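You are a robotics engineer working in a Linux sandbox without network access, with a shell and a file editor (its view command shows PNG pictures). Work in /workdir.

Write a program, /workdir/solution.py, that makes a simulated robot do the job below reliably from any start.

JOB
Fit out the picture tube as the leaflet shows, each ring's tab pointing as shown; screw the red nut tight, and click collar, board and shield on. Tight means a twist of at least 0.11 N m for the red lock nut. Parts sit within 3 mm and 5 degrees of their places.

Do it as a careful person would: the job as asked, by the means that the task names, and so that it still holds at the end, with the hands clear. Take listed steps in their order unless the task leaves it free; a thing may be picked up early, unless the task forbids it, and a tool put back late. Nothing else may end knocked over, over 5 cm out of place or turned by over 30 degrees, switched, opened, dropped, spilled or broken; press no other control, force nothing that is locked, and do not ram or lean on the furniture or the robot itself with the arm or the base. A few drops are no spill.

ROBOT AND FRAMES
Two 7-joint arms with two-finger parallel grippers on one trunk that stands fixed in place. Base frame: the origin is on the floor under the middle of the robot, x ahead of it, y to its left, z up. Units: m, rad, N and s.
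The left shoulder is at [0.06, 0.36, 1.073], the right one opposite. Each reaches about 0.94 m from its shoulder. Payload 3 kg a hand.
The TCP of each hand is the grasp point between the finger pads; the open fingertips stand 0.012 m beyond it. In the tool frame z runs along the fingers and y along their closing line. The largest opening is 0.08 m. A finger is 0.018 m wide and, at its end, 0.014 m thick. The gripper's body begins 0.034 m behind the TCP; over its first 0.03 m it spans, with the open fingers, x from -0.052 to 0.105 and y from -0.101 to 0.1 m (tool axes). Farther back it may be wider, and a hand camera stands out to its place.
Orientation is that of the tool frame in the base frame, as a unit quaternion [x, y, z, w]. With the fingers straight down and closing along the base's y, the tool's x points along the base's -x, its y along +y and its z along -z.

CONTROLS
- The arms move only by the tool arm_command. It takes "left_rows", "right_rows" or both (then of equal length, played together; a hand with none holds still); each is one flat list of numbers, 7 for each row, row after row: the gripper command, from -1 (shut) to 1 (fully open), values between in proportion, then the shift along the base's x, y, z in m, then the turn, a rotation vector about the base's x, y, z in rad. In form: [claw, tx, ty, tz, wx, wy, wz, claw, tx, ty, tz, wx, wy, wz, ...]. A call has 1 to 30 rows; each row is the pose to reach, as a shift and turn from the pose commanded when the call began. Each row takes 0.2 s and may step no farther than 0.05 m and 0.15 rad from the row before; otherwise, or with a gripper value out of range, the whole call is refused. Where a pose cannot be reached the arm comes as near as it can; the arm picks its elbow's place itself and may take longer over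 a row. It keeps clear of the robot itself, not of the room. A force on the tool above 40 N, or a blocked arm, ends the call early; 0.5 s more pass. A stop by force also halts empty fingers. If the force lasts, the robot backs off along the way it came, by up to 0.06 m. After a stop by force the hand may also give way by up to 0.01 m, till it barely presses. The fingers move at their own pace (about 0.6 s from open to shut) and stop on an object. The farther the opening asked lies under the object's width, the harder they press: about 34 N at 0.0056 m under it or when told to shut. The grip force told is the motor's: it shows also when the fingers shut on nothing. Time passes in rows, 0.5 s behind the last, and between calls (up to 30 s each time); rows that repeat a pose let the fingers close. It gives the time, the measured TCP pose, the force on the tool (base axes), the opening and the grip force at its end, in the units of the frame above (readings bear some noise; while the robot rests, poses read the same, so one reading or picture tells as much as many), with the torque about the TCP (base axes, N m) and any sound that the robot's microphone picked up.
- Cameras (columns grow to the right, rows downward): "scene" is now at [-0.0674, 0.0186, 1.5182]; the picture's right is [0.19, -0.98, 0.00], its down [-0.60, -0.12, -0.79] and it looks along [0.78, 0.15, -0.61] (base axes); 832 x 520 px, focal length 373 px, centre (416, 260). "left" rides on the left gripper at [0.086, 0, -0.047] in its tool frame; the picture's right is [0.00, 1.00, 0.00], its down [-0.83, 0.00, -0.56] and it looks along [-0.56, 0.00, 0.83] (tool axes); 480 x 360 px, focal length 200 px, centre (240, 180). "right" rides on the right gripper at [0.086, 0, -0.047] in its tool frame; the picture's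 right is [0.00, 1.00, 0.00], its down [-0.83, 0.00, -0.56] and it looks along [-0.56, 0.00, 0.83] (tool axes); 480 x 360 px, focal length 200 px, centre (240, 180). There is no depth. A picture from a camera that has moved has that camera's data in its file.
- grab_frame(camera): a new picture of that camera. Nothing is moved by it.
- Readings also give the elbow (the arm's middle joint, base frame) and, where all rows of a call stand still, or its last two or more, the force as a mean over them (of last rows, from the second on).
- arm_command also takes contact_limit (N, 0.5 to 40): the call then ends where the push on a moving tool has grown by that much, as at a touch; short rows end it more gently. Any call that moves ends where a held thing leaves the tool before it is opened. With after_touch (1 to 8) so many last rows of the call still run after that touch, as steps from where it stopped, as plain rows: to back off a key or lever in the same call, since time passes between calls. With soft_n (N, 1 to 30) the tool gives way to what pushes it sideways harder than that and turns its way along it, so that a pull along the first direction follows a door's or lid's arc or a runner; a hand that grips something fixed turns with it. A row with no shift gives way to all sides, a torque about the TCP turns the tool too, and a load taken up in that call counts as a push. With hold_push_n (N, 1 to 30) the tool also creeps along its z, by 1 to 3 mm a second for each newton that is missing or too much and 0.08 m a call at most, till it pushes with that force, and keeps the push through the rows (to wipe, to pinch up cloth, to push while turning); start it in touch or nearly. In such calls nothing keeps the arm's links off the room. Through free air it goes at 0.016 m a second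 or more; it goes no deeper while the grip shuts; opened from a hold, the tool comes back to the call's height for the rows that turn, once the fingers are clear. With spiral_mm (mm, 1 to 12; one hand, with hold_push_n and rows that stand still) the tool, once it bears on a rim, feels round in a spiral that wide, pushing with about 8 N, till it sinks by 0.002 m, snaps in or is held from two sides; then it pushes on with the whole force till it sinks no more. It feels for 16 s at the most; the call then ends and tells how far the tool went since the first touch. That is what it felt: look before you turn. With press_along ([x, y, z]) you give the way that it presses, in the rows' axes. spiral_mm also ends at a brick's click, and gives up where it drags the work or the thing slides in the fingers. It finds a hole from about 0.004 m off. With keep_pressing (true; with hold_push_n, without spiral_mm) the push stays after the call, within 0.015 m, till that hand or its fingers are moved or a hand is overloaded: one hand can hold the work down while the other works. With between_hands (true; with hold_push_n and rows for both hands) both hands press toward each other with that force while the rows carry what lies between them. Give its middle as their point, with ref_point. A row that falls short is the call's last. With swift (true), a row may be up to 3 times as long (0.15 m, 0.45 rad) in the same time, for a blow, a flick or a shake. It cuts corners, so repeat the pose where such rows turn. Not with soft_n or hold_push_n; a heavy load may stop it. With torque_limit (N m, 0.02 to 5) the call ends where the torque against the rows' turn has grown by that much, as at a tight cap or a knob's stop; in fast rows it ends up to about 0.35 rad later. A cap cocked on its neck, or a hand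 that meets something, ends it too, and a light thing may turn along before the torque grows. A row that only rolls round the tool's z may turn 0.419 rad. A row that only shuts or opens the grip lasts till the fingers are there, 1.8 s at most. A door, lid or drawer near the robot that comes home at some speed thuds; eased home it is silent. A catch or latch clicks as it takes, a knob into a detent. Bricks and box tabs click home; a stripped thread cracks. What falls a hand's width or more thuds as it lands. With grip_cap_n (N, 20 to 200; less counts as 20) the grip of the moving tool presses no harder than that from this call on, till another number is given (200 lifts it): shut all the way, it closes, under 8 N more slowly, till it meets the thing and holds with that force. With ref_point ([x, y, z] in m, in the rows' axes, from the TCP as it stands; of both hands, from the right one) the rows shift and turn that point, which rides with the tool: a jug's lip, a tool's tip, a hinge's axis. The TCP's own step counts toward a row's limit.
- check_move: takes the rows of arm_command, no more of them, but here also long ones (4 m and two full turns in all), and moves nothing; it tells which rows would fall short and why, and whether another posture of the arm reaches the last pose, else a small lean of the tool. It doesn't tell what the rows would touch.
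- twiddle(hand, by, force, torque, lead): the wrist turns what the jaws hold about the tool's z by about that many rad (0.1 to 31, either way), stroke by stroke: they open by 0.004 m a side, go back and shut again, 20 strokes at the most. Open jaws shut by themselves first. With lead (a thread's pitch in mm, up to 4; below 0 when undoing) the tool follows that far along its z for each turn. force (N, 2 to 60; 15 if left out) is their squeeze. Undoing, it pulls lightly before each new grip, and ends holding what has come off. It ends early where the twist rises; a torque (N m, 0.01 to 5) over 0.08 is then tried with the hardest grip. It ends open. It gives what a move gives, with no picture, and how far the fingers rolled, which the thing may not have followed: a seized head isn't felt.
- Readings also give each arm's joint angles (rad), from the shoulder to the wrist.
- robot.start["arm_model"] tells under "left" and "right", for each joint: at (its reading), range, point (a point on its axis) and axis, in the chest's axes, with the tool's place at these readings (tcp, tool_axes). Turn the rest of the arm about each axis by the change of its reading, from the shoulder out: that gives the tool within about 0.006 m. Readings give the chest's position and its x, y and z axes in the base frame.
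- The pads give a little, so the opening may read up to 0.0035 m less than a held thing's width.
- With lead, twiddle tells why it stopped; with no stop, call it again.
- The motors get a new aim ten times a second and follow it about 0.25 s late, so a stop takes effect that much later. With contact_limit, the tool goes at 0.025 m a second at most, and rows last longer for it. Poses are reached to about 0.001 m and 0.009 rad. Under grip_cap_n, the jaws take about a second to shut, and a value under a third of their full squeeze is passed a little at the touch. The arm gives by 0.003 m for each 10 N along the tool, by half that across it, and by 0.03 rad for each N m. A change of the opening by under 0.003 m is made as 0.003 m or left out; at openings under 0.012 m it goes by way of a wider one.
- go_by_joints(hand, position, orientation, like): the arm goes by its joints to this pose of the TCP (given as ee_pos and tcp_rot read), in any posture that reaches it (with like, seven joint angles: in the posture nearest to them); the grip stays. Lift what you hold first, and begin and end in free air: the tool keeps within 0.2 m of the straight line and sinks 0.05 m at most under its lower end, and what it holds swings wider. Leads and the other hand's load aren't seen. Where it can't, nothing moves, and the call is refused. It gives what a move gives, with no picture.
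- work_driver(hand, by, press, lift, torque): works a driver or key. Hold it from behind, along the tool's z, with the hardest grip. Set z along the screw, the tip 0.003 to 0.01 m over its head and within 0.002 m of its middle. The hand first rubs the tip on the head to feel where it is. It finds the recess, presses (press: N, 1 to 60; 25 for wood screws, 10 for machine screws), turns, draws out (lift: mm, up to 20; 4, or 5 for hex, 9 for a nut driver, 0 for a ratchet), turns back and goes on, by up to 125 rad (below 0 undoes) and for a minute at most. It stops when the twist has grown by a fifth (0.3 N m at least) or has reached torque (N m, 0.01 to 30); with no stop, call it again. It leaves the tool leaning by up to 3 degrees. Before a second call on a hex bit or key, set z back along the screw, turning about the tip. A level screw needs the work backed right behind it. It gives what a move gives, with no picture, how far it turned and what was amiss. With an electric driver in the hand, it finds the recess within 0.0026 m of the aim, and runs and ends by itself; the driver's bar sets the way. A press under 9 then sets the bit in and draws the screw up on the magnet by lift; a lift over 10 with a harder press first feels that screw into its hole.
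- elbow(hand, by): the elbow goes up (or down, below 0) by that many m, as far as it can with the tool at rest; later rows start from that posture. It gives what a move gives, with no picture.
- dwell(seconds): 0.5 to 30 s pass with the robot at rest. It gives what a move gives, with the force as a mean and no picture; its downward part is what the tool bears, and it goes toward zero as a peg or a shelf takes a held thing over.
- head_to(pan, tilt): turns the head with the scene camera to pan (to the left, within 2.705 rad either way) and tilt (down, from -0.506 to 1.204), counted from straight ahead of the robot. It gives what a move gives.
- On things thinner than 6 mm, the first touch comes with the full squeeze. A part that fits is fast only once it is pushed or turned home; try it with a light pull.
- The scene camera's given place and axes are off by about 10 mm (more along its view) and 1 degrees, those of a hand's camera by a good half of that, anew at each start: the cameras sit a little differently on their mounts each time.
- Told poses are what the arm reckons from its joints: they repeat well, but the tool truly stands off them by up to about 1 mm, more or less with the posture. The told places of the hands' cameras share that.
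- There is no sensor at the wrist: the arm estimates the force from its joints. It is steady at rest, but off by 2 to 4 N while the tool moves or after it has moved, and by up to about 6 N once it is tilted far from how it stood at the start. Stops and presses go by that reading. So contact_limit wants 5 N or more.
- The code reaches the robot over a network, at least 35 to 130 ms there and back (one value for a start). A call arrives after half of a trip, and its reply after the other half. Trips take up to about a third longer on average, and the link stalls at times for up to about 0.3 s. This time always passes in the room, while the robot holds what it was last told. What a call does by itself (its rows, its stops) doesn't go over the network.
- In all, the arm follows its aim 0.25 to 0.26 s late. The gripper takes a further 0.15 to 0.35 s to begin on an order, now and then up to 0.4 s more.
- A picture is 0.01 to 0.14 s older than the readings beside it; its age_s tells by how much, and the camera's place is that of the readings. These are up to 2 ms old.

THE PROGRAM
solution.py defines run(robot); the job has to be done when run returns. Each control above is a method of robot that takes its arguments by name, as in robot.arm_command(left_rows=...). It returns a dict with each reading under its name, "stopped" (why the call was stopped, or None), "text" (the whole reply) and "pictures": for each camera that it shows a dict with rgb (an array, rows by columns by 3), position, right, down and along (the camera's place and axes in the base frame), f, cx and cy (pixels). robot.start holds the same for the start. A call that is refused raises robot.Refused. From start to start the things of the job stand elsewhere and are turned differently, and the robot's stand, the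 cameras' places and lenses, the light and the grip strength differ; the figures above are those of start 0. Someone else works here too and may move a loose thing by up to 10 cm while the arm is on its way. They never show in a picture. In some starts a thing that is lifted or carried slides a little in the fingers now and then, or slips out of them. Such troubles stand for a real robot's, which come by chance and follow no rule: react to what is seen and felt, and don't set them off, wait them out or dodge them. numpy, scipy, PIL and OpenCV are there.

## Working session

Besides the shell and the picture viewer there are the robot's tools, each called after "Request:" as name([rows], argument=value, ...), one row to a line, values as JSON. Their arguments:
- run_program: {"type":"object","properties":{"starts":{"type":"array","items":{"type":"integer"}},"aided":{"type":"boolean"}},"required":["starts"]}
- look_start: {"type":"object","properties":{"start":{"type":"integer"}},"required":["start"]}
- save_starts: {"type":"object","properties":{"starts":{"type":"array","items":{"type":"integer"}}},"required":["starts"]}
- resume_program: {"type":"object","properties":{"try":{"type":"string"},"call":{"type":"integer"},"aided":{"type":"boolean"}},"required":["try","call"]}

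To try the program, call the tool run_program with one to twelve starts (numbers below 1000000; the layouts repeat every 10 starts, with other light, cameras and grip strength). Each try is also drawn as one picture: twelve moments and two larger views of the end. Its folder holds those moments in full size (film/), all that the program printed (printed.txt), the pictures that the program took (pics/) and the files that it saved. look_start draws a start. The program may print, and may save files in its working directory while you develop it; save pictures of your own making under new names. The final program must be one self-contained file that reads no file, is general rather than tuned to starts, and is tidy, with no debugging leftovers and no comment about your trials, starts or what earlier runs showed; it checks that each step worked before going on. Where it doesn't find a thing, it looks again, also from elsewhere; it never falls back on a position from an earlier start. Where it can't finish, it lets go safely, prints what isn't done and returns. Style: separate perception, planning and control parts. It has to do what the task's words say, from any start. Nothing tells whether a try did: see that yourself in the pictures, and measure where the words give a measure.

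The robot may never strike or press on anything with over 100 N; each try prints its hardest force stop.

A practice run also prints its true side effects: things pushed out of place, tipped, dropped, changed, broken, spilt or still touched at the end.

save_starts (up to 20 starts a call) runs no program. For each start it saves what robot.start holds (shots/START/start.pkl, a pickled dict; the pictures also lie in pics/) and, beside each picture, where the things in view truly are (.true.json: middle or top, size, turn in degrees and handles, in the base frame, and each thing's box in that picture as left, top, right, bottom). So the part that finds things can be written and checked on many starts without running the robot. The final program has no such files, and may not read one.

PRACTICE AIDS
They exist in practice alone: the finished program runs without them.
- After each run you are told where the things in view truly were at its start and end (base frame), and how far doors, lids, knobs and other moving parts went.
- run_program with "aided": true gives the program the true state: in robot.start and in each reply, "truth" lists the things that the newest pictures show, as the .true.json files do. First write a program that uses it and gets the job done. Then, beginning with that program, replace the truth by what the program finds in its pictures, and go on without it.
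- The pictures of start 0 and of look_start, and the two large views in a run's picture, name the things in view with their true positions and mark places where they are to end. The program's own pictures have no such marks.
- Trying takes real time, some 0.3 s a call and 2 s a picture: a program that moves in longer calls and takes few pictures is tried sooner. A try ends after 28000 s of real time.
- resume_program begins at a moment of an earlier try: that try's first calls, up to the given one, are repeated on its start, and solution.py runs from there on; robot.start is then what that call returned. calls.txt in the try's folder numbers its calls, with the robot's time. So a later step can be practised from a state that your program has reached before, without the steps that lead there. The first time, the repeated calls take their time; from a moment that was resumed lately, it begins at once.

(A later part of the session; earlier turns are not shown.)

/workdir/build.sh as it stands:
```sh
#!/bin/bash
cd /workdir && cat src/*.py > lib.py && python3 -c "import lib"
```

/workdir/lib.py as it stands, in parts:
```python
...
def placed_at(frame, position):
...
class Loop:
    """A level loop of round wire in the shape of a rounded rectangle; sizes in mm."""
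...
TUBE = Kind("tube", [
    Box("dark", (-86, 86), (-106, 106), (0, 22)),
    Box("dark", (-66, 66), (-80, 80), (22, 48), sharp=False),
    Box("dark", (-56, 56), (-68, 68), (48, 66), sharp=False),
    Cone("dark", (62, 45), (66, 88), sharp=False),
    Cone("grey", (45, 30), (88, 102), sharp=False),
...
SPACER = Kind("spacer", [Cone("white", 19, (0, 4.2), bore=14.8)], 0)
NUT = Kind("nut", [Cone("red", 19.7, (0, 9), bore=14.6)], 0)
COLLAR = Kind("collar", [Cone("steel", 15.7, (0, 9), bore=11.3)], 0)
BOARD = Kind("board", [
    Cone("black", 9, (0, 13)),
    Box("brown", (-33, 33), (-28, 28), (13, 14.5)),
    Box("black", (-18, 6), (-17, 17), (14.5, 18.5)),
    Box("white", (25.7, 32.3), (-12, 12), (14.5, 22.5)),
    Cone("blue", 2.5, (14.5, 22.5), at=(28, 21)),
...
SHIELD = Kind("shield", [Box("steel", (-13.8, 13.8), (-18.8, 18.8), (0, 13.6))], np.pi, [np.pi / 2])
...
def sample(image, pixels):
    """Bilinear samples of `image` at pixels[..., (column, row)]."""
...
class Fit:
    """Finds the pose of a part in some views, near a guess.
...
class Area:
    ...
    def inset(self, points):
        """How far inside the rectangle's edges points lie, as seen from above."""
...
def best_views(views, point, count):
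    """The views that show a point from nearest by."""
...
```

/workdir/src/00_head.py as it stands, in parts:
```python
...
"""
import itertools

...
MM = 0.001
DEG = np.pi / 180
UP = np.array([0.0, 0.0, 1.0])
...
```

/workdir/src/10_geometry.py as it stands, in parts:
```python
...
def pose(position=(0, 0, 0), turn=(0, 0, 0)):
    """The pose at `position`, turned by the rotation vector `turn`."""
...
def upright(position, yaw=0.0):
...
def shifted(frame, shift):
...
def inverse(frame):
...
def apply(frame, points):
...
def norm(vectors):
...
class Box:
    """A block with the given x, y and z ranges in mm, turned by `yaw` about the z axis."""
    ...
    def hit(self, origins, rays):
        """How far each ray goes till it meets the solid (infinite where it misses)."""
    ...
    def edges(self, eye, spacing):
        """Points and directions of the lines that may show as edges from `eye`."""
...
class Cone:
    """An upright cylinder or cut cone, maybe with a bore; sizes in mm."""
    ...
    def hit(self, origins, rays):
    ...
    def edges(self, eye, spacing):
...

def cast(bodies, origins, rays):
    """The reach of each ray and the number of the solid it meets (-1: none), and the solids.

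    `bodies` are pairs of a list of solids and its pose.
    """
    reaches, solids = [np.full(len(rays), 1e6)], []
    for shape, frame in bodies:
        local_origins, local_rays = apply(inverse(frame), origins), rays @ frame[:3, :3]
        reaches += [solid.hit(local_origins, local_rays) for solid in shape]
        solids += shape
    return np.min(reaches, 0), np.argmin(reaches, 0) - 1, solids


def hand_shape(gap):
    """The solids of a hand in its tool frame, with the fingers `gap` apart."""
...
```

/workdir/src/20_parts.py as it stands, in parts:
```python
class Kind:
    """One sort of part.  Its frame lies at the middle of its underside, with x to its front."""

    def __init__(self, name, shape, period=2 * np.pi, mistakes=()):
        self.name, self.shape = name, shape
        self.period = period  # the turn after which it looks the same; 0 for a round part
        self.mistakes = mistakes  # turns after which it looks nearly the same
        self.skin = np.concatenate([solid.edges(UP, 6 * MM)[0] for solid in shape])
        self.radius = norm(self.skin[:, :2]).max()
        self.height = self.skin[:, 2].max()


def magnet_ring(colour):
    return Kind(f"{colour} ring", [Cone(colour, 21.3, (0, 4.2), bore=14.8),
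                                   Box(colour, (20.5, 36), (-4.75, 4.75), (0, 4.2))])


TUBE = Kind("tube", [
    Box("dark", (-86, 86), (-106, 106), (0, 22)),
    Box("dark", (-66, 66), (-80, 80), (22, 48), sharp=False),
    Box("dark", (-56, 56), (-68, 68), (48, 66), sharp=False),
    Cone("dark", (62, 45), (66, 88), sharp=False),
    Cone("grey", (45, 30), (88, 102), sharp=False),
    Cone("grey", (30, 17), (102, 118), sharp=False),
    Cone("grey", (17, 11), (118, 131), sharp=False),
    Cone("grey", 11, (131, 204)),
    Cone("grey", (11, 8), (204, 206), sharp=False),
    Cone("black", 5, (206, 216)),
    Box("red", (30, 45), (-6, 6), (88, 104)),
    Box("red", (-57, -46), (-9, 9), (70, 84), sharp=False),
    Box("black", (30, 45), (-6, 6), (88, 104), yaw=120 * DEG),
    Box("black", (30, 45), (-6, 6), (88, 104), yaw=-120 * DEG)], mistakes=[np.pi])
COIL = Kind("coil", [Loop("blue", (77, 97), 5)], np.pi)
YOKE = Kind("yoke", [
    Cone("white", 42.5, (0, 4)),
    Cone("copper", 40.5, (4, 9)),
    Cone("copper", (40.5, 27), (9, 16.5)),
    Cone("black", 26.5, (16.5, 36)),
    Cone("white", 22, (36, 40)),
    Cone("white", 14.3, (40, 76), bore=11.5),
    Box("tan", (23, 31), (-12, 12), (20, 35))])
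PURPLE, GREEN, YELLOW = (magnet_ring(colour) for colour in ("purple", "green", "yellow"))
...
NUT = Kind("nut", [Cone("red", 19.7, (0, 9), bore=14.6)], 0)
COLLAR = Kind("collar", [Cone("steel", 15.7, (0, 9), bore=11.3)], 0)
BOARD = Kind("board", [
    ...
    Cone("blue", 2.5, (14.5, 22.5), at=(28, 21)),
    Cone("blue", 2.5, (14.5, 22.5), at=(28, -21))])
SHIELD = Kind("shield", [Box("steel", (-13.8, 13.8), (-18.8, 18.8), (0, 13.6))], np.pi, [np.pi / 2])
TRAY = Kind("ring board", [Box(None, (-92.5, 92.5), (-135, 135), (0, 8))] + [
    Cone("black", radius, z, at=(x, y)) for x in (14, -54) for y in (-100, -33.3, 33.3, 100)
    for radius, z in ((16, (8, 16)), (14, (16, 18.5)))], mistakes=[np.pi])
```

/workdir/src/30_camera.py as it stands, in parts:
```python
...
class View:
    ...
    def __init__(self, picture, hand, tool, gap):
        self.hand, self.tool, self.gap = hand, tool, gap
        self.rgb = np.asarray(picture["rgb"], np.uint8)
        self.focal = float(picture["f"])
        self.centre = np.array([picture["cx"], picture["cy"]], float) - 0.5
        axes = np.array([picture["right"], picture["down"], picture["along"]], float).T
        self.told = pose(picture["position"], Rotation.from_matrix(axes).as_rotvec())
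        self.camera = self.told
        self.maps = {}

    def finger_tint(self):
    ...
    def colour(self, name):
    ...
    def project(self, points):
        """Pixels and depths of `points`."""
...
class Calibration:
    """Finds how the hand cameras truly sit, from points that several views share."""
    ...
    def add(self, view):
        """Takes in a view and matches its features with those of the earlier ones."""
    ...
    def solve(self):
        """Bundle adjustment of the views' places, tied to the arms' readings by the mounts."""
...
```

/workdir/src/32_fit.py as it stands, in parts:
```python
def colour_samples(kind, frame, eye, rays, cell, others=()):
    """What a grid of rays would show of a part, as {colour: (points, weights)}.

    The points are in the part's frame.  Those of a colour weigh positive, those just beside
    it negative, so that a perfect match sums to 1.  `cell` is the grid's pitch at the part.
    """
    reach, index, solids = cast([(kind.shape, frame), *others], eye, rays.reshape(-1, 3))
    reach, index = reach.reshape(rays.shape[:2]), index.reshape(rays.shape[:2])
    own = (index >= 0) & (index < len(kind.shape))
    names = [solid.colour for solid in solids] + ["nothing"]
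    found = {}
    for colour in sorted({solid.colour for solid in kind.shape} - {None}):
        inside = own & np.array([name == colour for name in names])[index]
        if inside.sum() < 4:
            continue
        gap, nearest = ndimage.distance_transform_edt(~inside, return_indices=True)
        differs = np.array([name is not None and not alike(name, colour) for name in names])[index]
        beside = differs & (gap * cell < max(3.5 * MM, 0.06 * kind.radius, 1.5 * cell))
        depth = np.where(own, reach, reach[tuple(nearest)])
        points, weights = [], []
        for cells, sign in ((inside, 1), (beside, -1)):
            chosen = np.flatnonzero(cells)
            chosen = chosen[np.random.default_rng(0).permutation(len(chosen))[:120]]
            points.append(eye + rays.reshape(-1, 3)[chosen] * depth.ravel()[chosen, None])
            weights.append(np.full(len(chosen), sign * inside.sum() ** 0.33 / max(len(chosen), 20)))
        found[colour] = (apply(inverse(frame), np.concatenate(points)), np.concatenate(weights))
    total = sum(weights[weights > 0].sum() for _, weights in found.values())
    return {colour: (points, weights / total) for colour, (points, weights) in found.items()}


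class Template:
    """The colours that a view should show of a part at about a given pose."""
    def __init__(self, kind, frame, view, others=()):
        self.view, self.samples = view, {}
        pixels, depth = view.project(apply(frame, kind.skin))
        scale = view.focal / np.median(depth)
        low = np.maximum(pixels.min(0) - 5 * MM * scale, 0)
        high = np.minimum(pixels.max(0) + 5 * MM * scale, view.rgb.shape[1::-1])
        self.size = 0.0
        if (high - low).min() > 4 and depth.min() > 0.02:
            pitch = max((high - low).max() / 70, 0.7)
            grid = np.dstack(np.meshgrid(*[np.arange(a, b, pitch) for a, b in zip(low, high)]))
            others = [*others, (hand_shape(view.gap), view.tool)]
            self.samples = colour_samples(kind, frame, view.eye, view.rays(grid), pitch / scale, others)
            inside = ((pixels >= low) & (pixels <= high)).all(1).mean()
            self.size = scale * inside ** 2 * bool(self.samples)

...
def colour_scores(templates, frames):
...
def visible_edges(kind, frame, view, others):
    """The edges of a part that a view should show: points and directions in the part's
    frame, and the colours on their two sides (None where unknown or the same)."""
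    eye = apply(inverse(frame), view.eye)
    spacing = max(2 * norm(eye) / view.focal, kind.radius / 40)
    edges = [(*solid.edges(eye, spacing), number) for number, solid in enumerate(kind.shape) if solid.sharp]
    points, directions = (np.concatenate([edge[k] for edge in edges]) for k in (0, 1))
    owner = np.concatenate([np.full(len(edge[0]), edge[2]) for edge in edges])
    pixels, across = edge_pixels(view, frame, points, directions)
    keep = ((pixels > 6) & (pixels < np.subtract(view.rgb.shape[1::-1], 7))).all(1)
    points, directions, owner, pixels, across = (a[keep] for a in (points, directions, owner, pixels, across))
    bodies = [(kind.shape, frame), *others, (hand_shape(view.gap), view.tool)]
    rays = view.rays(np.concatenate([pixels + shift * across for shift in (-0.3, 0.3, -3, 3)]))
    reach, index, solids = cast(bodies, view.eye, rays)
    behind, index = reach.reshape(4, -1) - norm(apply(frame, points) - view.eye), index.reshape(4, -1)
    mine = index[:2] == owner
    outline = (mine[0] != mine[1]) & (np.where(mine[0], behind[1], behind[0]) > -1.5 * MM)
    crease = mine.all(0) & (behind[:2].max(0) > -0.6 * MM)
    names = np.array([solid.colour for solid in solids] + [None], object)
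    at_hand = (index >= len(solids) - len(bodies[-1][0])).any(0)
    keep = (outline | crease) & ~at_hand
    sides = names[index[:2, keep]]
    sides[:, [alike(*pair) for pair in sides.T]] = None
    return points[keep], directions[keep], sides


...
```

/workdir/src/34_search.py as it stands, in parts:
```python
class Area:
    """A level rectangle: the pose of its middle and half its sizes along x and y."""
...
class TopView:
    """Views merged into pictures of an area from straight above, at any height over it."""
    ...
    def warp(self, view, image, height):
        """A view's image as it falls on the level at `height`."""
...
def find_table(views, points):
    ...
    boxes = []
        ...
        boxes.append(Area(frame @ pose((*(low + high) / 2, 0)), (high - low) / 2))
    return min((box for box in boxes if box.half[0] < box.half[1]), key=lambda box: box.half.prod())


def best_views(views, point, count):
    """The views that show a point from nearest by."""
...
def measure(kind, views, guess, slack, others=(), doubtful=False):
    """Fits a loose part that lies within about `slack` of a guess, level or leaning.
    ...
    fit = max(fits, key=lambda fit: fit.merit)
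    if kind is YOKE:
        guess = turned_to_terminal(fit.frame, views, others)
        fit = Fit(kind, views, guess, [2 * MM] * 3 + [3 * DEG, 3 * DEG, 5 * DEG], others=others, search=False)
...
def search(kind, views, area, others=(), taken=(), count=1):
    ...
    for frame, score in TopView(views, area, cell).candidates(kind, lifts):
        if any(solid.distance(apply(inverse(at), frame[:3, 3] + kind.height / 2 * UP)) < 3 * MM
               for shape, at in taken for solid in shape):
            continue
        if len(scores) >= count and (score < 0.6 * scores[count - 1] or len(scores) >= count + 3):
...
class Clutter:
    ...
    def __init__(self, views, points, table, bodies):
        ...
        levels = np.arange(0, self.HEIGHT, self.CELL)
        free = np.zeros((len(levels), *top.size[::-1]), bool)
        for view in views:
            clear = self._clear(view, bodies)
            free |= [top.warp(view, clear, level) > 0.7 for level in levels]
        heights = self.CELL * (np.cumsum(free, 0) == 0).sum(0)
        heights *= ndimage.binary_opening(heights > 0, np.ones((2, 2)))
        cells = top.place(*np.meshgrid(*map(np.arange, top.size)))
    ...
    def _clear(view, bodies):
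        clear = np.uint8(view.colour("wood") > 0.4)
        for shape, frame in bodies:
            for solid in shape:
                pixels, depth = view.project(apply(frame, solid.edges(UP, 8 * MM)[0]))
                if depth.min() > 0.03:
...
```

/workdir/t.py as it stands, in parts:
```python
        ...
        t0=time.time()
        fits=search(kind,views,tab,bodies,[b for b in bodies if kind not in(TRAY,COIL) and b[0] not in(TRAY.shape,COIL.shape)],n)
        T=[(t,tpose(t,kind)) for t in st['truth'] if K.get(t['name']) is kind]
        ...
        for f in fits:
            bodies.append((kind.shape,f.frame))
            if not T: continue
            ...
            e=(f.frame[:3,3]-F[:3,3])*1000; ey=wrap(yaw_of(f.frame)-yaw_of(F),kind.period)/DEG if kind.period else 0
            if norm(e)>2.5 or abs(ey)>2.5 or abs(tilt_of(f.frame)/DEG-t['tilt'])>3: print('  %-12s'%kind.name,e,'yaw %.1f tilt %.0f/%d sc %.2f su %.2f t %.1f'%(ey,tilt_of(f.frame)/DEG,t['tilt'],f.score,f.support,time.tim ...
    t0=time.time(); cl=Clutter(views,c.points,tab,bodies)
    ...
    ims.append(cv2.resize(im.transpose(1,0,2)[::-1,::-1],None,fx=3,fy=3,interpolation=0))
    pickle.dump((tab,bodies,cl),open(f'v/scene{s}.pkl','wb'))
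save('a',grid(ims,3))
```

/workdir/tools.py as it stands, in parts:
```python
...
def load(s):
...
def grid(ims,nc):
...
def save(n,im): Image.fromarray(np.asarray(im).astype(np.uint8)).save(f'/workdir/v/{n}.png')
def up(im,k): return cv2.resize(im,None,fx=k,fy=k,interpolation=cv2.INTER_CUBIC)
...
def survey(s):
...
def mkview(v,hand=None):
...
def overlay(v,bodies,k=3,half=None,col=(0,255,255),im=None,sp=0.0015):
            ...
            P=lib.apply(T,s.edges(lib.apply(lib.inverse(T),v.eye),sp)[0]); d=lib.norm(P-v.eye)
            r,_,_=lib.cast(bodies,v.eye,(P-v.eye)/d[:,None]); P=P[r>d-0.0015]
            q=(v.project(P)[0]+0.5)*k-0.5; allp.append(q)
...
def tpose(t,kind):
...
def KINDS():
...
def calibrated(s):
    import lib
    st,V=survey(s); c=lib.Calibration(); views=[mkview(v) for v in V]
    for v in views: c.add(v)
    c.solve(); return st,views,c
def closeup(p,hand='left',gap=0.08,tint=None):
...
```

```bash
cd /workdir && python3 - <<'E'
p='src/10_geometry.py'; s=open(p).read()
s=s[:s.index('def cast(')]
s+='''class Kind:
    """One sort of thing.  Its frame lies at the middle of its underside, with x to its front."""

    def __init__(self, name, shape, period=2 * np.pi, mistakes=()):
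        self.name, self.shape = name, shape
        self.period = period  # the turn after which it looks the same; 0 for a round thing
        self.mistakes = mistakes  # turns after which it looks nearly the same
        self.skin = np.concatenate([solid.edges(UP, 6 * MM)[0] for solid in shape])
        self.radius = norm(self.skin[:, :2]).max()
        self.bottom, self.height = self.skin[:, 2].min(), self.skin[:, 2].max()


class Body:
    """A thing of some kind at some pose."""

    def __init__(self, kind, frame):
        self.kind, self.frame = kind, frame

    def distance(self, points, reach=np.inf):
        """The distance of points from the body; beyond `reach`, a lower bound of it."""
        local = apply(inverse(self.frame), points)
        distances = np.max([norm(local[:, :2]) - self.kind.radius, local[:, 2] - self.kind.height,
                            self.kind.bottom - local[:, 2]], 0)
        near = distances < reach
        if near.any():
            distances[near] = np.min([solid.distance(local[near]) for solid in self.kind.shape], 0)
        return distances


def cast(bodies, eye, rays):
    """How far each ray from `eye` goes, the number of the solid it meets (-1: none), and the solids."""
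    reach, index, solids = np.full(len(rays), 1e6), np.full(len(rays), -1), []
    for body in bodies:
        kind, origin, local = body.kind, apply(inverse(body.frame), eye), rays @ body.frame[:3, :3]
        middle, half = (kind.height + kind.bottom) / 2, (kind.height - kind.bottom) / 2
        near = np.flatnonzero(norm(np.cross(local, origin - middle * UP)) < 1.05 * np.hypot(kind.radius, half))
        for number, solid in enumerate(kind.shape if len(near) else ()):
            hits = solid.hit(origin, local[near])
            first = hits < reach[near]
            reach[near[first]], index[near[first]] = hits[first], len(solids) + number
        solids += kind.shape
    return reach, index, solids


'''
open(p,'w').write(s)
p='src/20_parts.py'; s=open(p).read()
s='''@functools.lru_cache(maxsize=None)
def hand_kind(gap):
    """The palm and the fingers of a hand in its tool frame, with the fingers `gap` mm apart."""
    shape = [Box(None, (-19, 19), (-101, 101), (-100, -34))]
    for side in (-1, 1):
        shape += [Box(None, (-9.5, 9.5), sorted((side * (gap / 2 - 0.5), side * (gap / 2 + 14))), (-10, 12)),
                  Box(None, (-11, 11), sorted((side * (gap / 2 + 1), side * (gap / 2 + 26))), (-34, -8))]
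    return Kind("hand", shape)


'''+s[s.index('def magnet_ring'):]
s=s.replace('''[Cone("steel", 15.7, (0, 9), bore=11.3)]''','''[Cone("steel", 15.7, (8.8, 9), bore=11.3), Cone(None, 15.7, (0, 8.8), bore=11.3)]''')
s=s.replace('''SHIELD = Kind("shield", [Box("steel", (-13.8, 13.8), (-18.8, 18.8), (0, 13.6))], np.pi, [np.pi / 2])''',
'''SHIELD = Kind("shield", [Box("steel", (-13.8, 13.8), (-18.8, 18.8), (13.4, 13.6)),
                         Box(None, (-13.8, 13.8), (-18.8, 18.8), (0, 13.4))], np.pi, [np.pi / 2])''')
s=s.replace('''at=(28, -21))])''','''at=(28, -21))], mistakes=[np.pi])''')
open(p,'w').write(s)
p='src/00_head.py'; s=open(p).read()
s=s.replace('import itertools','import functools\nimport itertools'); open(p,'w').write(s)
p='src/30_camera.py'; s=open(p).read()
s=s.replace('''        self.camera = self.told
''','''        self.camera = self.told
        self.body = Body(hand_kind(round(gap / MM)), tool)
'''); open(p,'w').write(s)
p='src/32_fit.py'; s=open(p).read()
s=s.replace('cast([(kind.shape, frame), *others]','cast([Body(kind, frame), *others]')
s=s.replace('[*others, (hand_shape(view.gap), view.tool)]','[*others, view.body]')
s=s.replace('[(kind.shape, frame), *others, (hand_shape(view.gap), view.tool)]','[Body(kind, frame), *others, view.body]')
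s=s.replace('len(bodies[-1][0])','len(view.body.kind.shape)')
open(p,'w').write(s)
p='src/34_search.py'; s=open(p).read()
s=s.replace('''        for shape, frame in bodies:
            for solid in shape:
                pixels, depth = view.project(apply(frame, solid''','''        for body in bodies:
            for solid in body.kind.shape:
                pixels, depth = view.project(apply(body.frame, solid''')
s=s.replace('''        if any(solid.distance(apply(inverse(at), frame[:3, 3] + kind.height / 2 * UP)) < 3 * MM
               for shape, at in taken for solid in shape):
            continue''','''        if any(body.distance(apply(frame, kind.skin)).min() < -2 * MM or
               norm(body.frame[:3, 3] - frame[:3, 3]) < 15 * MM for body in taken):
            continue''')
s=s.replace('''    return min((box for box in boxes if box.half[0] < box.half[1]), key=lambda box: box.half.prod())
''','''    table = min((box for box in boxes if box.half[0] < box.half[1]), key=lambda box: box.half.prod())
    return Area(shifted(table.frame, grain_height(views, table) * UP), table.half + 5 * MM)


def grain_height(views, area):
    """The height over an area at which the wood's grain agrees best between the views."""
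    top, heights = TopView(views, area, 2.5 * MM), np.arange(-14, 8.1, 2) * MM
    grains = []
    for view in views:
        grey = np.log(view.smooth.sum(2) + 0.05)
        wood = cv2.erode(np.float32(view.colour("table") > 0.5) * view.steepness, np.ones((9, 9)))
        grains.append(np.clip(grey - cv2.GaussianBlur(grey, (0, 0), 3), -0.04, 0.04) * wood)
    agreement = []
    for height in heights:
        layers = np.array([top.warp(view, grain, height) for view, grain in zip(views, grains)])
        agreement.append((layers.sum(0) ** 2).sum() / (layers ** 2).sum())
    best = np.argmax(agreement[1:-1])
    before, peak, after = agreement[best:best + 3]
    return heights[best + 1] + np.clip((before - after) / (before - 2 * peak + after), -2, 2) * MM
''')
s=s.replace('''    if kind is YOKE:
        guess = turned''','''    if doubtful and kind in (PURPLE, GREEN, YELLOW):
        frames = np.array([fit.frame @ upright((0, 0, 0), yaw) for yaw in np.arange(72) * 5 * DEG])
        scores = colour_scores([Template(kind, fit.frame, view, others) for view in views], frames)
        return measure(kind, views, frames[scores.argmax()], 2 * MM, others)
    if kind is YOKE:
        guess = turned''')
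open(p,'w').write(s)
p='tools.py'; s=open(p).read()
s=s.replace("r,_,_=lib.cast(bodies,v.eye","r,_,_=lib.cast([lib.Body(lib.Kind('x',a),b) for a,b in bodies],v.eye")
s=s.replace("st,V=survey(s); c=lib.Calibration(); views=[mkview(v) for v in V]\n    for v in views: c.add(v)\n    c.solve(); return st,views,c","st,V=survey(s); c=lib.Calibration(); views=[mkview(v) for v in V]\n    for v in views: c.add(v)\n    c.solve(); return st,views,c")
open(p,'w').write(s)
p='t.py'; s=open(p).read()
s=s.replace("b[0] not in(TRAY.shape,COIL.shape)","b.kind not in(TRAY,COIL)").replace("bodies.append((kind.shape,f.frame))","bodies.append(Body(kind,f.frame))").replace("norm(e)>2.5 or","norm(e)>(2.5 if t['tilt']<3 else 7) or").replace("(tab,bodies,cl)","(tab,[(b.kind.name,b.frame) for b in bodies],cl)")
open(p,'w').write(s)
E
./build.sh; cp t.py t_survey.py; export OMP_NUM_THREADS=1 OPENBLAS_NUM_THREADS=1; (python3 t.py 10 11 12 13 14 > v/o1.txt; ) & sleep 3; time python3 t.py 15 16 17 18 19 > v/o2.txt; wait; cat v/o1.txt v/o2.txt
```

```text
10 table [0.795, 0.25, 0.8653] 0.0 [0.48, 1.11] 0.3
  spacer       [-0.3 -0.9  2.9] yaw 0.0 tilt 0/0 sc 0.71 su 0.94 t 0.9
  spacer       [ 0.4 -0.4  3. ] yaw 0.0 tilt 0/0 sc 0.70 su 0.95 t 0.9
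  spacer       [-0.  -1.2  2.4] yaw 0.0 tilt 0/0 sc 0.72 su 0.90 t 0.9
  MISSING ring board
11 table [0.7924, 0.2486, 0.8639] -1.0 [0.482, 1.114] 0.3
  tube         [ 0.3  0.1 -3.3] yaw 0.6 tilt 0/0 sc 0.55 su 0.78 t 1.7
  coil         [ 0.2  0.4 -3. ] yaw 0.5 tilt 0/0 sc 0.79 su 0.87 t 0.4
12 table [0.795, 0.2475, 0.8639] 0.0 [0.48, 1.105] 0.3
  yoke         [ 3.2 -4.7  0.9] yaw -152.2 tilt 7/6 sc 0.47 su 0.82 t 5.6
  spacer       [-1.4  0.3  3.8] yaw 0.0 tilt 0/0 sc 0.64 su 0.87 t 1.1
  spacer       [-0.9 -0.5  3.5] yaw 0.0 tilt 0/0 sc 0.61 su 0.83 t 1.1
  spacer       [-1.8 -1.   3.5] yaw 0.0 tilt 0/0 sc 0.61 su 0.82 t 1.1
13 table [0.8378, 0.1461, 0.8668] -0.5 [0.473, 1.106] 0.3
  yoke         [-0.7  6.8  3.4] yaw -149.4 tilt 10/10 sc 0.45 su 0.64 t 4.5
  spacer       [-1.1  0.   3.4] yaw 0.0 tilt 0/0 sc 0.60 su 0.81 t 1.2
  spacer       [-0.6  0.3  2.9] yaw 0.0 tilt 0/0 sc 0.59 su 0.79 t 1.2
  MISSING ring board
  shield       [ 1.3  1.  -0.1] yaw -0.5 tilt 9/0 sc 0.61 su 0.85 t 1.7
14 table [0.795, 0.2475, 0.8676] 0.0 [0.48, 1.105] 0.3
  tube         [ 0.2 -0.7 -2.5] yaw -0.4 tilt 0/0 sc 0.61 su 0.74 t 1.7
  yoke         [-1.6  0.4  0.6] yaw -175.5 tilt 1/3 sc 0.37 su 0.56 t 4.6
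  board        [-2.7 -0.1  3.1] yaw 0.6 tilt 0/0 sc 0.42 su 0.76 t 2.9
  spacer       [-1.6 -0.7  4.4] yaw 0.0 tilt 0/0 sc 0.61 su 0.83 t 1.0
  spacer       [-1.6 -0.4  4.4] yaw 0.0 tilt 0/0 sc 0.56 su 0.80 t 1.0
15 table [0.7906, 0.2451, 0.8668] -1.0 [0.479, 1.107] 0.3
  tube         [ 0.8  0.  -3. ] yaw -0.2 tilt 0/0 sc 0.60 su 0.81 t 1.7
  spacer       [-1.5 -0.2  3.4] yaw 0.0 tilt 0/0 sc 0.60 su 0.86 t 1.1
  spacer       [-1.4  0.2  3.1] yaw 0.0 tilt 0/0 sc 0.61 su 0.82 t 1.1
  MISSING ring board
  shield       [-2.7  1.5 -0.1] yaw -1.5 tilt 0/20 sc 0.51 su 0.87 t 1.5
16 table [0.745, 0.25, 0.8642] 0.0 [0.48, 1.11] 0.3
  shield       [-1.9 -0.4 -2.3] yaw 3.0 tilt 0/15 sc 0.56 su 0.98 t 1.2
17 table [0.7402, -0.312, 0.8634] -44.5 [0.493, 1.111] 0.3
  coil         [ 1.5 -2.4 -1.9] yaw 0.2 tilt 0/0 sc 0.82 su 0.77 t 0.3
  yellow ring  [0.8 0.8 2.8] yaw -0.3 tilt 0/0 sc 0.64 su 0.98 t 1.3
  nut          [-0.2  1.7  3.4] yaw 0.0 tilt 0/0 sc 0.65 su 0.92 t 0.3
  spacer       [0.3 0.9 2.4] yaw 0.0 tilt 0/0 sc 0.75 su 0.96 t 0.7
  spacer       [-0.3  0.4  2.7] yaw 0.0 tilt 0/0 sc 0.72 su 0.98 t 0.7
  collar       [0.7 1.4 2.3] yaw 0.0 tilt 0/0 sc 0.77 su 0.96 t 0.3
18 table [0.7928, 0.2479, 0.8657] -0.5 [0.481, 1.113] 0.2
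  tube         [ 0.5  0.1 -3. ] yaw -0.0 tilt 0/0 sc 0.63 su 0.82 t 1.7
  spacer       [-0.7  1.1  2.5] yaw 0.0 tilt 0/0 sc 0.74 su 0.98 t 0.7
  ring board   [ 0.5  2.  -1.7] yaw 0.2 tilt 0/0 sc 0.69 su 0.90 t 3.5
19 table [0.7925, 0.2525, 0.8642] 0.0 [0.485, 1.115] 0.3
  yoke         [0.4 2.9 1.3] yaw 2.6 tilt 3/4 sc 0.54 su 0.72 t 4.4
real	1m53.775s
user	3m46.729s
sys	0m1.700s
```

View /workdir/v/a.png

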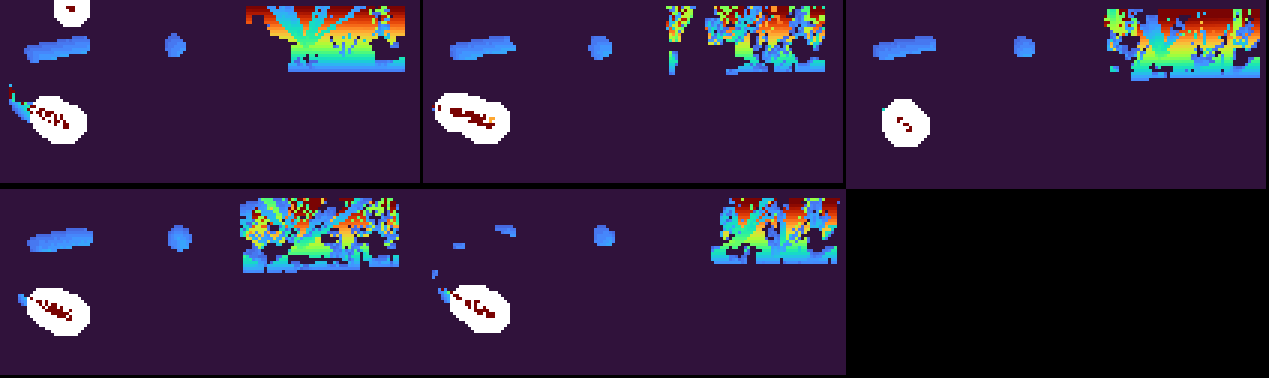

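```bash
cd /workdir && cat > t.py <<'E'
from tools import *
import lib,time,sys
from lib import *
np.set_printoptions(precision=2,suppress=True,linewidth=200)
ims=[];ys=[]
for s in (10,12,13,14):
    st,views,c=calibrated(s)
    tab,bodies,cl=pickle.load(open(f'v/scene{s}.pkl','rb'))
    z=c.points[tab.inset(c.points)>0,2]; print(s,np.histogram(z,np.arange(0.85,0.89,0.002))[0])
    for ar in (Area(placed_at(tab.frame,[*tab.frame[:2,3],0.86]),tab.half),Area(pose((0.7,0.5,0.86)),(0.1,0.1))): print('  grain',round(grain_height(views,ar)*1000,1))
    v=views[8]; ims.append(np.hstack([v.rgb,np.dstack([v.colour('wood')*255,v.hsv[...,1]*400,v.hsv[...,1]*400]).clip(0,255)])[::2,::2])
    F=dict(bodies)['yoke']
    for v in best_views(views,F[:3,3],4):
        p=v.project(F[:3,3]+[0,0,0.025])[0]; ys.append(up(cv2.getRectSubPix(v.rgb,(60,60),tuple(map(float,p))),2))
save('a',np.vstack([grid(ims,2),grid(ys,8)]))
E
python3 t.py
```

```text
10 [ 0  0  3  1  2  8  8  4 10  8  6  7 14  4  3  8  4  1  2  8]
  grain 5.3
  grain -0.0
12 [ 0  2  1  2  8 11  5  6 14 10  5  9 11  5  6 14  6  7  2  1]
  grain 3.9
  grain -0.5
13 [ 0  1  1  1  4 10  3 11 10 12  6  8  7  3 16  9  6  5  3  1]
  grain 6.7
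  grain 2.8
14 [ 0  1  1  3  1  6  9 11 18 24 11 12  7  8 20 19  7  3  5  6]
  grain 7.7
  grain 1.3
```

View /workdir/v/a.png

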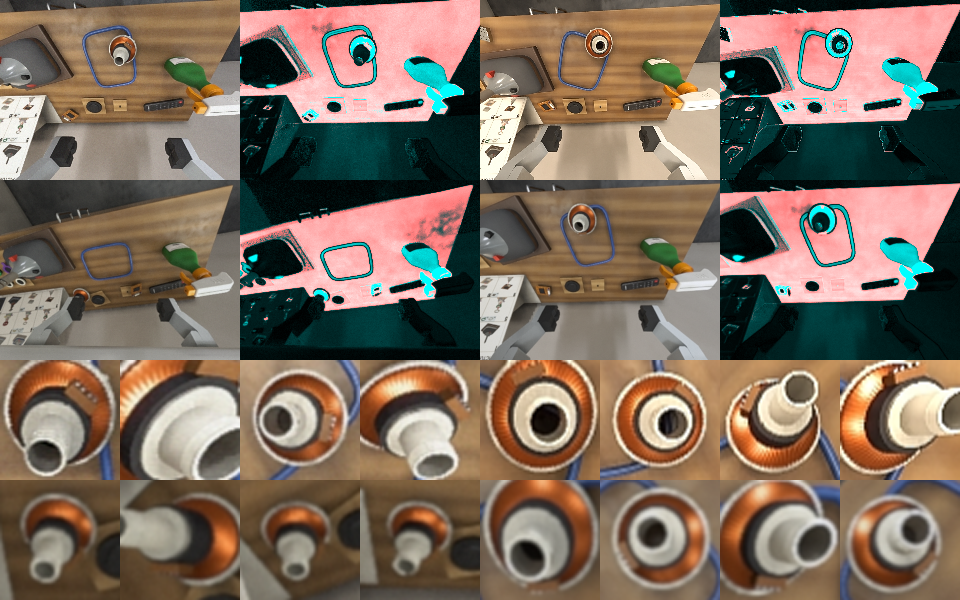

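```bash
cd /workdir && python3 - <<'E'
p='src/34_search.py'; s=open(p).read()
a=s.index('    agreement = []\n'); b=s.index('def best_views')
s=s[:a]+'''    agreement = []
    for height in heights:
        layers = np.array([top.warp(view, grain, height) for view, grain in zip(views, grains)])
        together, apart = (cv2.resize(sums, (5, 11), interpolation=cv2.INTER_AREA).ravel()
                           for sums in (layers.sum(0) ** 2, (layers ** 2).sum(0)))
        agreement.append(together / (apart + 1e-5))
    agreement = np.array(agreement).T
    best = agreement[:, 1:-1].argmax(1)
    before, peak, after = (agreement[np.arange(len(best)), best + k] for k in range(3))
    sharpness = 2 * peak - before - after
    levels = heights[best + 1] + (after - before) / np.maximum(sharpness, 1e-6) * MM
    clear = (peak > np.maximum(before, after)) & (sharpness >= np.median(sharpness))
    return np.quantile(levels[clear], 0.3) if clear.any() else 0.0


'''+s[b:]
s=s.replace('''        free = np.zeros((len(levels), *top.size[::-1]), bool)
        for view in views:
            clear = self._clear(view, bodies)
            free |= [top.warp(view, clear, level) > 0.7 for level in levels]
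        heights = self.CELL * (np.cumsum(free, 0) == 0).sum(0)
''','''        free = 0
        for view in views:
            clear = self._clear(view, bodies)
            free += np.array([top.warp(view, clear, level) > 0.7 for level in levels])
        heights = self.CELL * (np.cumsum(free >= 2, 0) == 0).sum(0)
''')
s=s.replace('''        clear = np.uint8(view.colour("wood") > 0.4)
''','''        clear = cv2.morphologyEx(np.uint8(cv2.medianBlur(view.colour("wood"), 3) > 0.5), cv2.MORPH_OPEN, np.ones((5, 5)))
''')
open(p,'w').write(s)
E
./build.sh; cp t_survey.py t.py; sed -i "s#save('a'#save('a'+sys.argv[1]#" t.py; cp t.py t_survey.py; export OMP_NUM_THREADS=1 OPENBLAS_NUM_THREADS=1; (python3 t.py 10 11 12 13 14 > v/o1.txt; ) & time python3 t.py 15 16 17 18 19 > v/o2.txt; wait; cat v/o1.txt v/o2.txt; python3 -c "
from tools import *
save('a',np.vstack([np.array(Image.open('v/a10.png'))[:,:1250],np.array(Image.open('v/a15.png'))[:,:1250]]))"
```

```text
10 table [0.795, 0.25, 0.861] 0.0 [0.48, 1.11] 0.3
  spacer       [ 0.6 -0.3  2.6] yaw 0.0 tilt 0/0 sc 0.71 su 0.94 t 0.6
  ring board   [41.6 -0.4 -0.9] yaw 179.8 tilt 0/0 sc 0.69 su 0.69 t 3.0
  shield       [ 1.4 -0.4  0.3] yaw 0.0 tilt 5/0 sc 0.78 su 0.96 t 1.7
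11 table [0.7924, 0.2486, 0.8595] -1.0 [0.482, 1.114] 0.2
  tube         [ 0.3  0.1 -3.4] yaw 0.6 tilt 0/0 sc 0.57 su 0.78 t 1.6
  coil         [ 0.2  0.4 -3. ] yaw 0.5 tilt 0/0 sc 0.80 su 0.87 t 0.3
  ring board   [41.5  2.8 -1.4] yaw 179.7 tilt 0/0 sc 0.68 su 0.63 t 3.3
12 table [0.795, 0.2475, 0.86] 0.0 [0.48, 1.105] 0.2
  yoke         [ 3.2 -4.6  0.6] yaw -30.5 tilt 7/6 sc 0.47 su 0.83 t 5.1
  yellow ring  [-0.5  0.1  2. ] yaw -97.8 tilt 0/0 sc 0.28 su 0.76 t 1.2
  spacer       [-1.   0.3  3.2] yaw 0.0 tilt 0/0 sc 0.62 su 0.88 t 1.0
  spacer       [-0.5 -0.2  2.7] yaw 0.0 tilt 0/0 sc 0.60 su 0.84 t 1.0
  spacer       [-1.4 -0.7  2.9] yaw 0.0 tilt 0/0 sc 0.61 su 0.81 t 1.0
13 table [0.8378, 0.1461, 0.8598] -0.5 [0.473, 1.106] 0.3
  tube         [ 0.5 -0.4 -3.4] yaw -0.5 tilt 0/0 sc 0.57 su 0.60 t 1.6
  coil         [ 1.7  0.  -2.2] yaw -0.0 tilt 0/0 sc 0.79 su 0.86 t 0.3
  yoke         [ 2.6  1.4 -1.5] yaw -166.3 tilt 6/10 sc 0.45 su 0.65 t 4.4
  shield       [ 2.   0.3 -1.1] yaw -0.4 tilt 10/0 sc 0.59 su 0.91 t 1.6
14 table [0.795, 0.2475, 0.8646] 0.0 [0.48, 1.105] 0.3
  tube         [ 0.2 -0.7 -2.6] yaw -0.4 tilt 0/0 sc 0.61 su 0.74 t 1.6
  yoke         [-2.2  0.5  0.4] yaw 25.0 tilt 2/3 sc 0.38 su 0.58 t 4.2
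  purple ring  [-1.3 -0.1  2.1] yaw -128.0 tilt 0/0 sc 0.44 su 0.77 t 1.2
  spacer       [-1.3 -0.4  3.7] yaw 0.0 tilt 0/0 sc 0.58 su 0.84 t 0.6
  spacer       [-1.   0.3  2.7] yaw 0.0 tilt 0/0 sc 0.60 su 0.82 t 0.6
  spacer       [-1.5 -0.3  4.1] yaw 0.0 tilt 0/0 sc 0.57 su 0.82 t 0.6
  ring board   [41.4  3.8  0.3] yaw -179.7 tilt 0/0 sc 0.60 su 0.60 t 3.3
15 table [0.7906, 0.2451, 0.8602] -1.0 [0.479, 1.107] 0.3
  tube         [ 0.8  0.  -3.2] yaw -0.2 tilt 0/0 sc 0.61 su 0.81 t 1.7
  nut          [-2.4  0.8  0.9] yaw 0.0 tilt 3/0 sc 0.66 su 0.84 t 0.2
  spacer       [-1.1  0.   2.6] yaw 0.0 tilt 0/0 sc 0.61 su 0.85 t 0.8
  ring board   [ 2.5  1.2 -0.7] yaw 0.4 tilt 0/0 sc 0.69 su 0.62 t 3.1
  shield       [-0.   1.4 -0. ] yaw 0.4 tilt 13/20 sc 0.44 su 0.96 t 1.8
16 table [0.745, 0.25, 0.8605] 0.0 [0.48, 1.11] 0.2
  shield       [-1.9 -0.3 -2.6] yaw 2.9 tilt 0/15 sc 0.56 su 0.97 t 2.0
17 table [0.7402, -0.312, 0.8609] -44.5 [0.493, 1.111] 0.2
  coil         [ 1.6 -2.5 -2. ] yaw 0.2 tilt 0/0 sc 0.80 su 0.76 t 0.3
  yoke         [-0.5  0.2  2.3] yaw -5.3 tilt 1/4 sc 0.50 su 0.76 t 4.3
  yellow ring  [0.8 0.8 2.6] yaw -0.3 tilt 0/0 sc 0.63 su 0.98 t 1.2
  nut          [-0.   1.4  2.6] yaw 0.0 tilt 0/0 sc 0.64 su 0.91 t 0.2
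  spacer       [0.4 0.9 2.3] yaw 0.0 tilt 0/0 sc 0.75 su 0.96 t 0.7
  spacer       [-0.3  0.4  2.7] yaw 0.0 tilt 0/0 sc 0.72 su 0.98 t 0.7
  collar       [0.7 1.3 2. ] yaw 0.0 tilt 0/0 sc 0.77 su 0.95 t 0.3
18 table [0.7928, 0.2479, 0.8605] -0.5 [0.481, 1.113] 0.3
  tube         [ 0.5  0.1 -3.1] yaw -0.0 tilt 0/0 sc 0.64 su 0.82 t 1.7
  yellow ring  [0.  1.5 0.8] yaw -132.3 tilt 0/0 sc 0.58 su 0.83 t 1.2
  ring board   [41.7  1.5 -1.1] yaw -179.8 tilt 0/0 sc 0.71 su 0.62 t 3.3
19 table [0.7925, 0.2525, 0.8605] 0.0 [0.485, 1.115] 0.3
  yoke         [0.6 3.7 1.2] yaw 4.5 tilt 4/4 sc 0.54 su 0.74 t 4.3
  ring board   [41.8  0.9  0.3] yaw -179.8 tilt 0/0 sc 0.72 su 0.56 t 3.3
real	1m47.437s
user	3m30.647s
sys	0m1.268s
```

View /workdir/v/a.png

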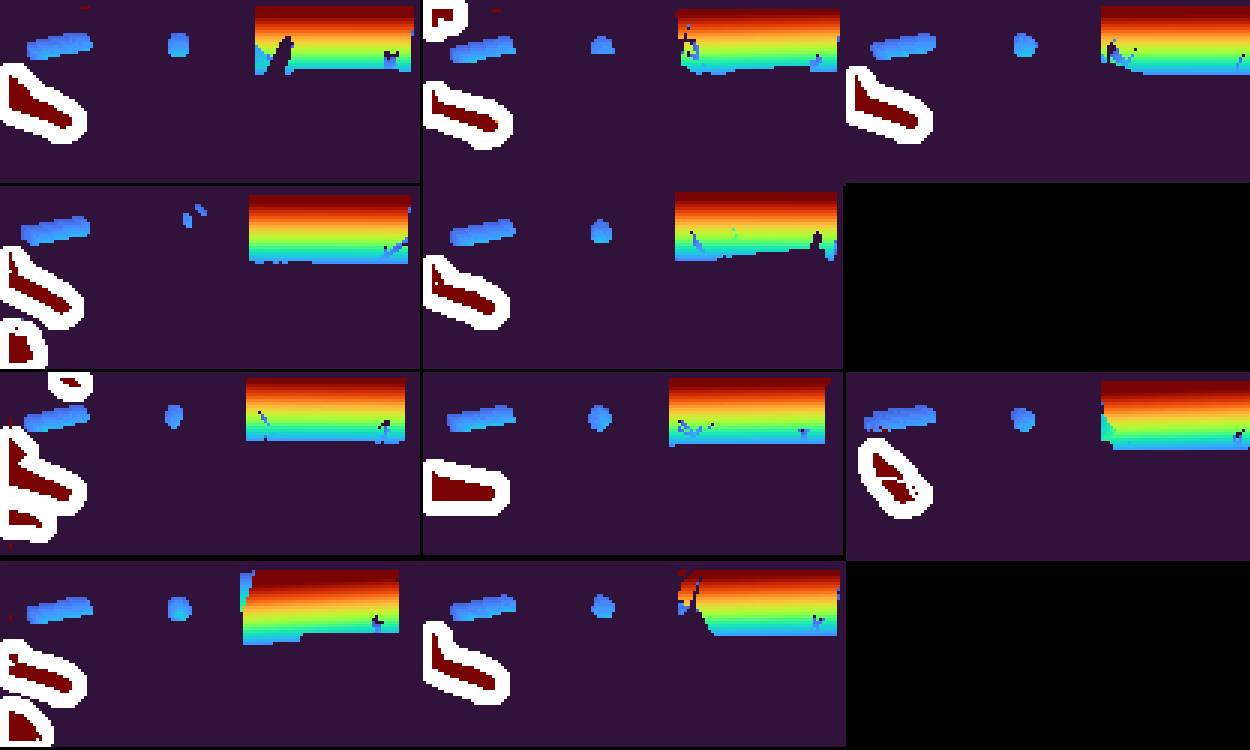

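```bash
cd /workdir && cat > t.py <<'E'
from tools import *
import lib,time,sys
from lib import *
np.set_printoptions(precision=2,suppress=True,linewidth=200)
K=KINDS(); D=[]
for s in (10,11,12,14,15,18):
    st,views,c=calibrated(s); T=[(K[t['name']],tpose(t,K[t['name']]),t) for t in st['truth'] if t['name'] in K]; D.append((views,T))
def bias(kind,new):
    E=[]
    for views,T in D:
        for k,F,t in T:
            if k is kind:
                f=Fit(new,best_views(views,F[:3,3],4),F,[4*MM]*3+[.2*DEG,.2*DEG,2*DEG],others=[Body(a,b) for a,b,_ in T if b is not F],search=False)
                E.append([*(f.frame[:3,3]-F[:3,3])*1000,f.support,f.score])
    return np.r_[np.mean(E,0),np.std(E,0)[:3]]
for dx,dy,top in ((86,106,22),(85,105,22),(84,104,22),(85,105,20),(86,106,20),(86,106,18)):
    print('tube',dx,dy,top,bias(TUBE,Kind('t',[Box('dark',(-dx,dx),(-dy,dy),(0,top))]+TUBE.shape[1:])))
for a,b,r in ((77,97,5),(76.3,96.3,5),(76,96,5),(76,96,4.5),(76.5,96,5)):
    print('coil',a,b,r,bias(COIL,Kind('c',[Loop('blue',(a,b),r)])))
for r,b in ((19,14.8),(19.3,14.5),(19.5,14.8),(19.5,14.3)):
    print('spacer',r,b,bias(SPACER,Kind('s',[Cone('white',r,(0,4.2),bore=b)])))
for k in (GREEN,YELLOW,NUT,COLLAR,SHIELD,TRAY,BOARD): print(k.name,bias(k,k))
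for views,T in D:
    F=[b for a,b,_ in T if a is TRAY][0]; ys=np.linspace(-.12,.12,30)
    print([[round(float(np.median(sample(v.hsv[...,2],v.project(apply(F,np.c_[x+0*ys,ys,z+0*ys]))[0]))),2) for x,z in ((.075,.008),(-.084,.008),(.115,0))] for v in best_views(views,F[:3,3],4)])
    for a,F,_ in T:
        if a in(YELLOW,):
            vs=best_views(views,F[:3,3],4); F2=F@upright((0,0,0),2.0)
            print(colour_scores([Template(a,F2,v) for v in vs],np.array([F@upright((0,0,0),y) for y in np.arange(12)*30*DEG])))
E
python3 t.py
```

```text
tube 86 106 22 [ 0.33 -0.4  -2.63  0.78  0.58  0.31  0.5   0.73]
tube 85 105 22 [-0.43  0.18 -0.39  0.8   0.57  0.3   0.49  0.76]
tube 84 104 22 [-1.32  0.9   2.44  0.77  0.56  0.54  0.54  0.84]
tube 85 105 20 [-0.5   0.26  1.38  0.78  0.56  0.31  0.46  0.74]
tube 86 106 20 [ 0.16 -0.43 -1.5   0.78  0.58  0.22  0.48  0.65]
tube 86 106 18 [ 0.11 -0.4  -0.03  0.77  0.57  0.21  0.49  0.63]
coil 77 97 5 [ 0.49 -0.26 -1.83  0.9   0.8   0.23  0.68  0.6 ]
coil 76.3 96.3 5 [ 0.05 -0.65 -0.33  0.9   0.82  0.29  0.61  0.53]
coil 76 96 5 [-0.15 -0.78  0.35  0.9   0.82  0.33  0.59  0.49]
coil 76 96 4.5 [-0.15 -0.8   1.2   0.93  0.85  0.3   0.64  0.4 ]
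coil 76.5 96 5 [-0.03 -0.63 -0.39  0.91  0.82  0.38  0.58  0.55]
spacer 19 14.8 [-0.54  0.08  2.05  0.89  0.67  0.54  0.7   0.94]
spacer 19.3 14.5 [-0.36  0.11  1.48  0.95  0.71  0.48  0.65  0.89]
spacer 19.5 14.8 [-0.16  0.23  1.1   0.94  0.67  0.49  0.71  0.94]
spacer 19.5 14.3 [-0.31  0.09  1.06  0.97  0.73  0.47  0.68  1.02]
green ring [-0.24  0.2  -0.04  0.94  0.21  0.52  0.47  0.41]
yellow ring [-0.1   0.2   1.34  0.96  0.52  0.42  0.77  0.77]
nut [-0.57  0.87  0.46  0.93  0.28  0.65  0.55  0.74]
collar [-0.09  0.29 -0.04  0.95  0.6   0.63  0.72  0.62]
shield [-0.59  0.36 -0.15  0.95  0.72  0.95  0.48  0.84]
ring board [ 0.27  0.66 -0.74  0.91  0.64  0.38  0.78  0.84]
board [-0.06 -0.81 -0.39  0.81  0.43  0.49  0.46  0.75]
[[0.64, 0.84, 0.63], [0.74, 0.84, 0.61], [0.75, 0.71, 0.64], [0.79, 0.78, 0.67]]
[0.31 0.29 0.32 0.37 0.41 0.41 0.4  0.36 0.32 0.27 0.26 0.24]
[[0.7, 0.82, 0.63], [0.74, 0.83, 0.64], [0.76, 0.72, 0.64], [0.82, 0.78, 0.66]]
[0.32 0.31 0.35 0.38 0.39 0.39 0.35 0.28 0.23 0.19 0.2  0.22]
[[0.65, 0.79, 0.64], [0.72, 0.79, 0.63], [0.71, 0.69, 0.68], [0.76, 0.71, 0.68]]
[0.2  0.2  0.24 0.26 0.27 0.27 0.23 0.2  0.16 0.14 0.12 0.13]
[[0.63, 0.87, 0.62], [0.79, 0.86, 0.66], [0.74, 0.84, 0.63], [0.74, 0.72, 0.64]]
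[0.24 0.25 0.29 0.32 0.34 0.32 0.25 0.21 0.17 0.15 0.14 0.17]
[[0.66, 0.82, 0.69], [0.73, 0.81, 0.65], [0.74, 0.68, 0.68], [0.77, 0.75, 0.7]]
[0.36 0.36 0.38 0.41 0.38 0.37 0.33 0.28 0.26 0.25 0.26 0.28]
[[0.73, 0.76, 0.67], [0.81, 0.8, 0.67], [0.78, 0.76, 0.66], [0.64, 0.83, 0.63]]
[0.49 0.44 0.47 0.47 0.43 0.41 0.38 0.37 0.35 0.35 0.37 0.38]
```

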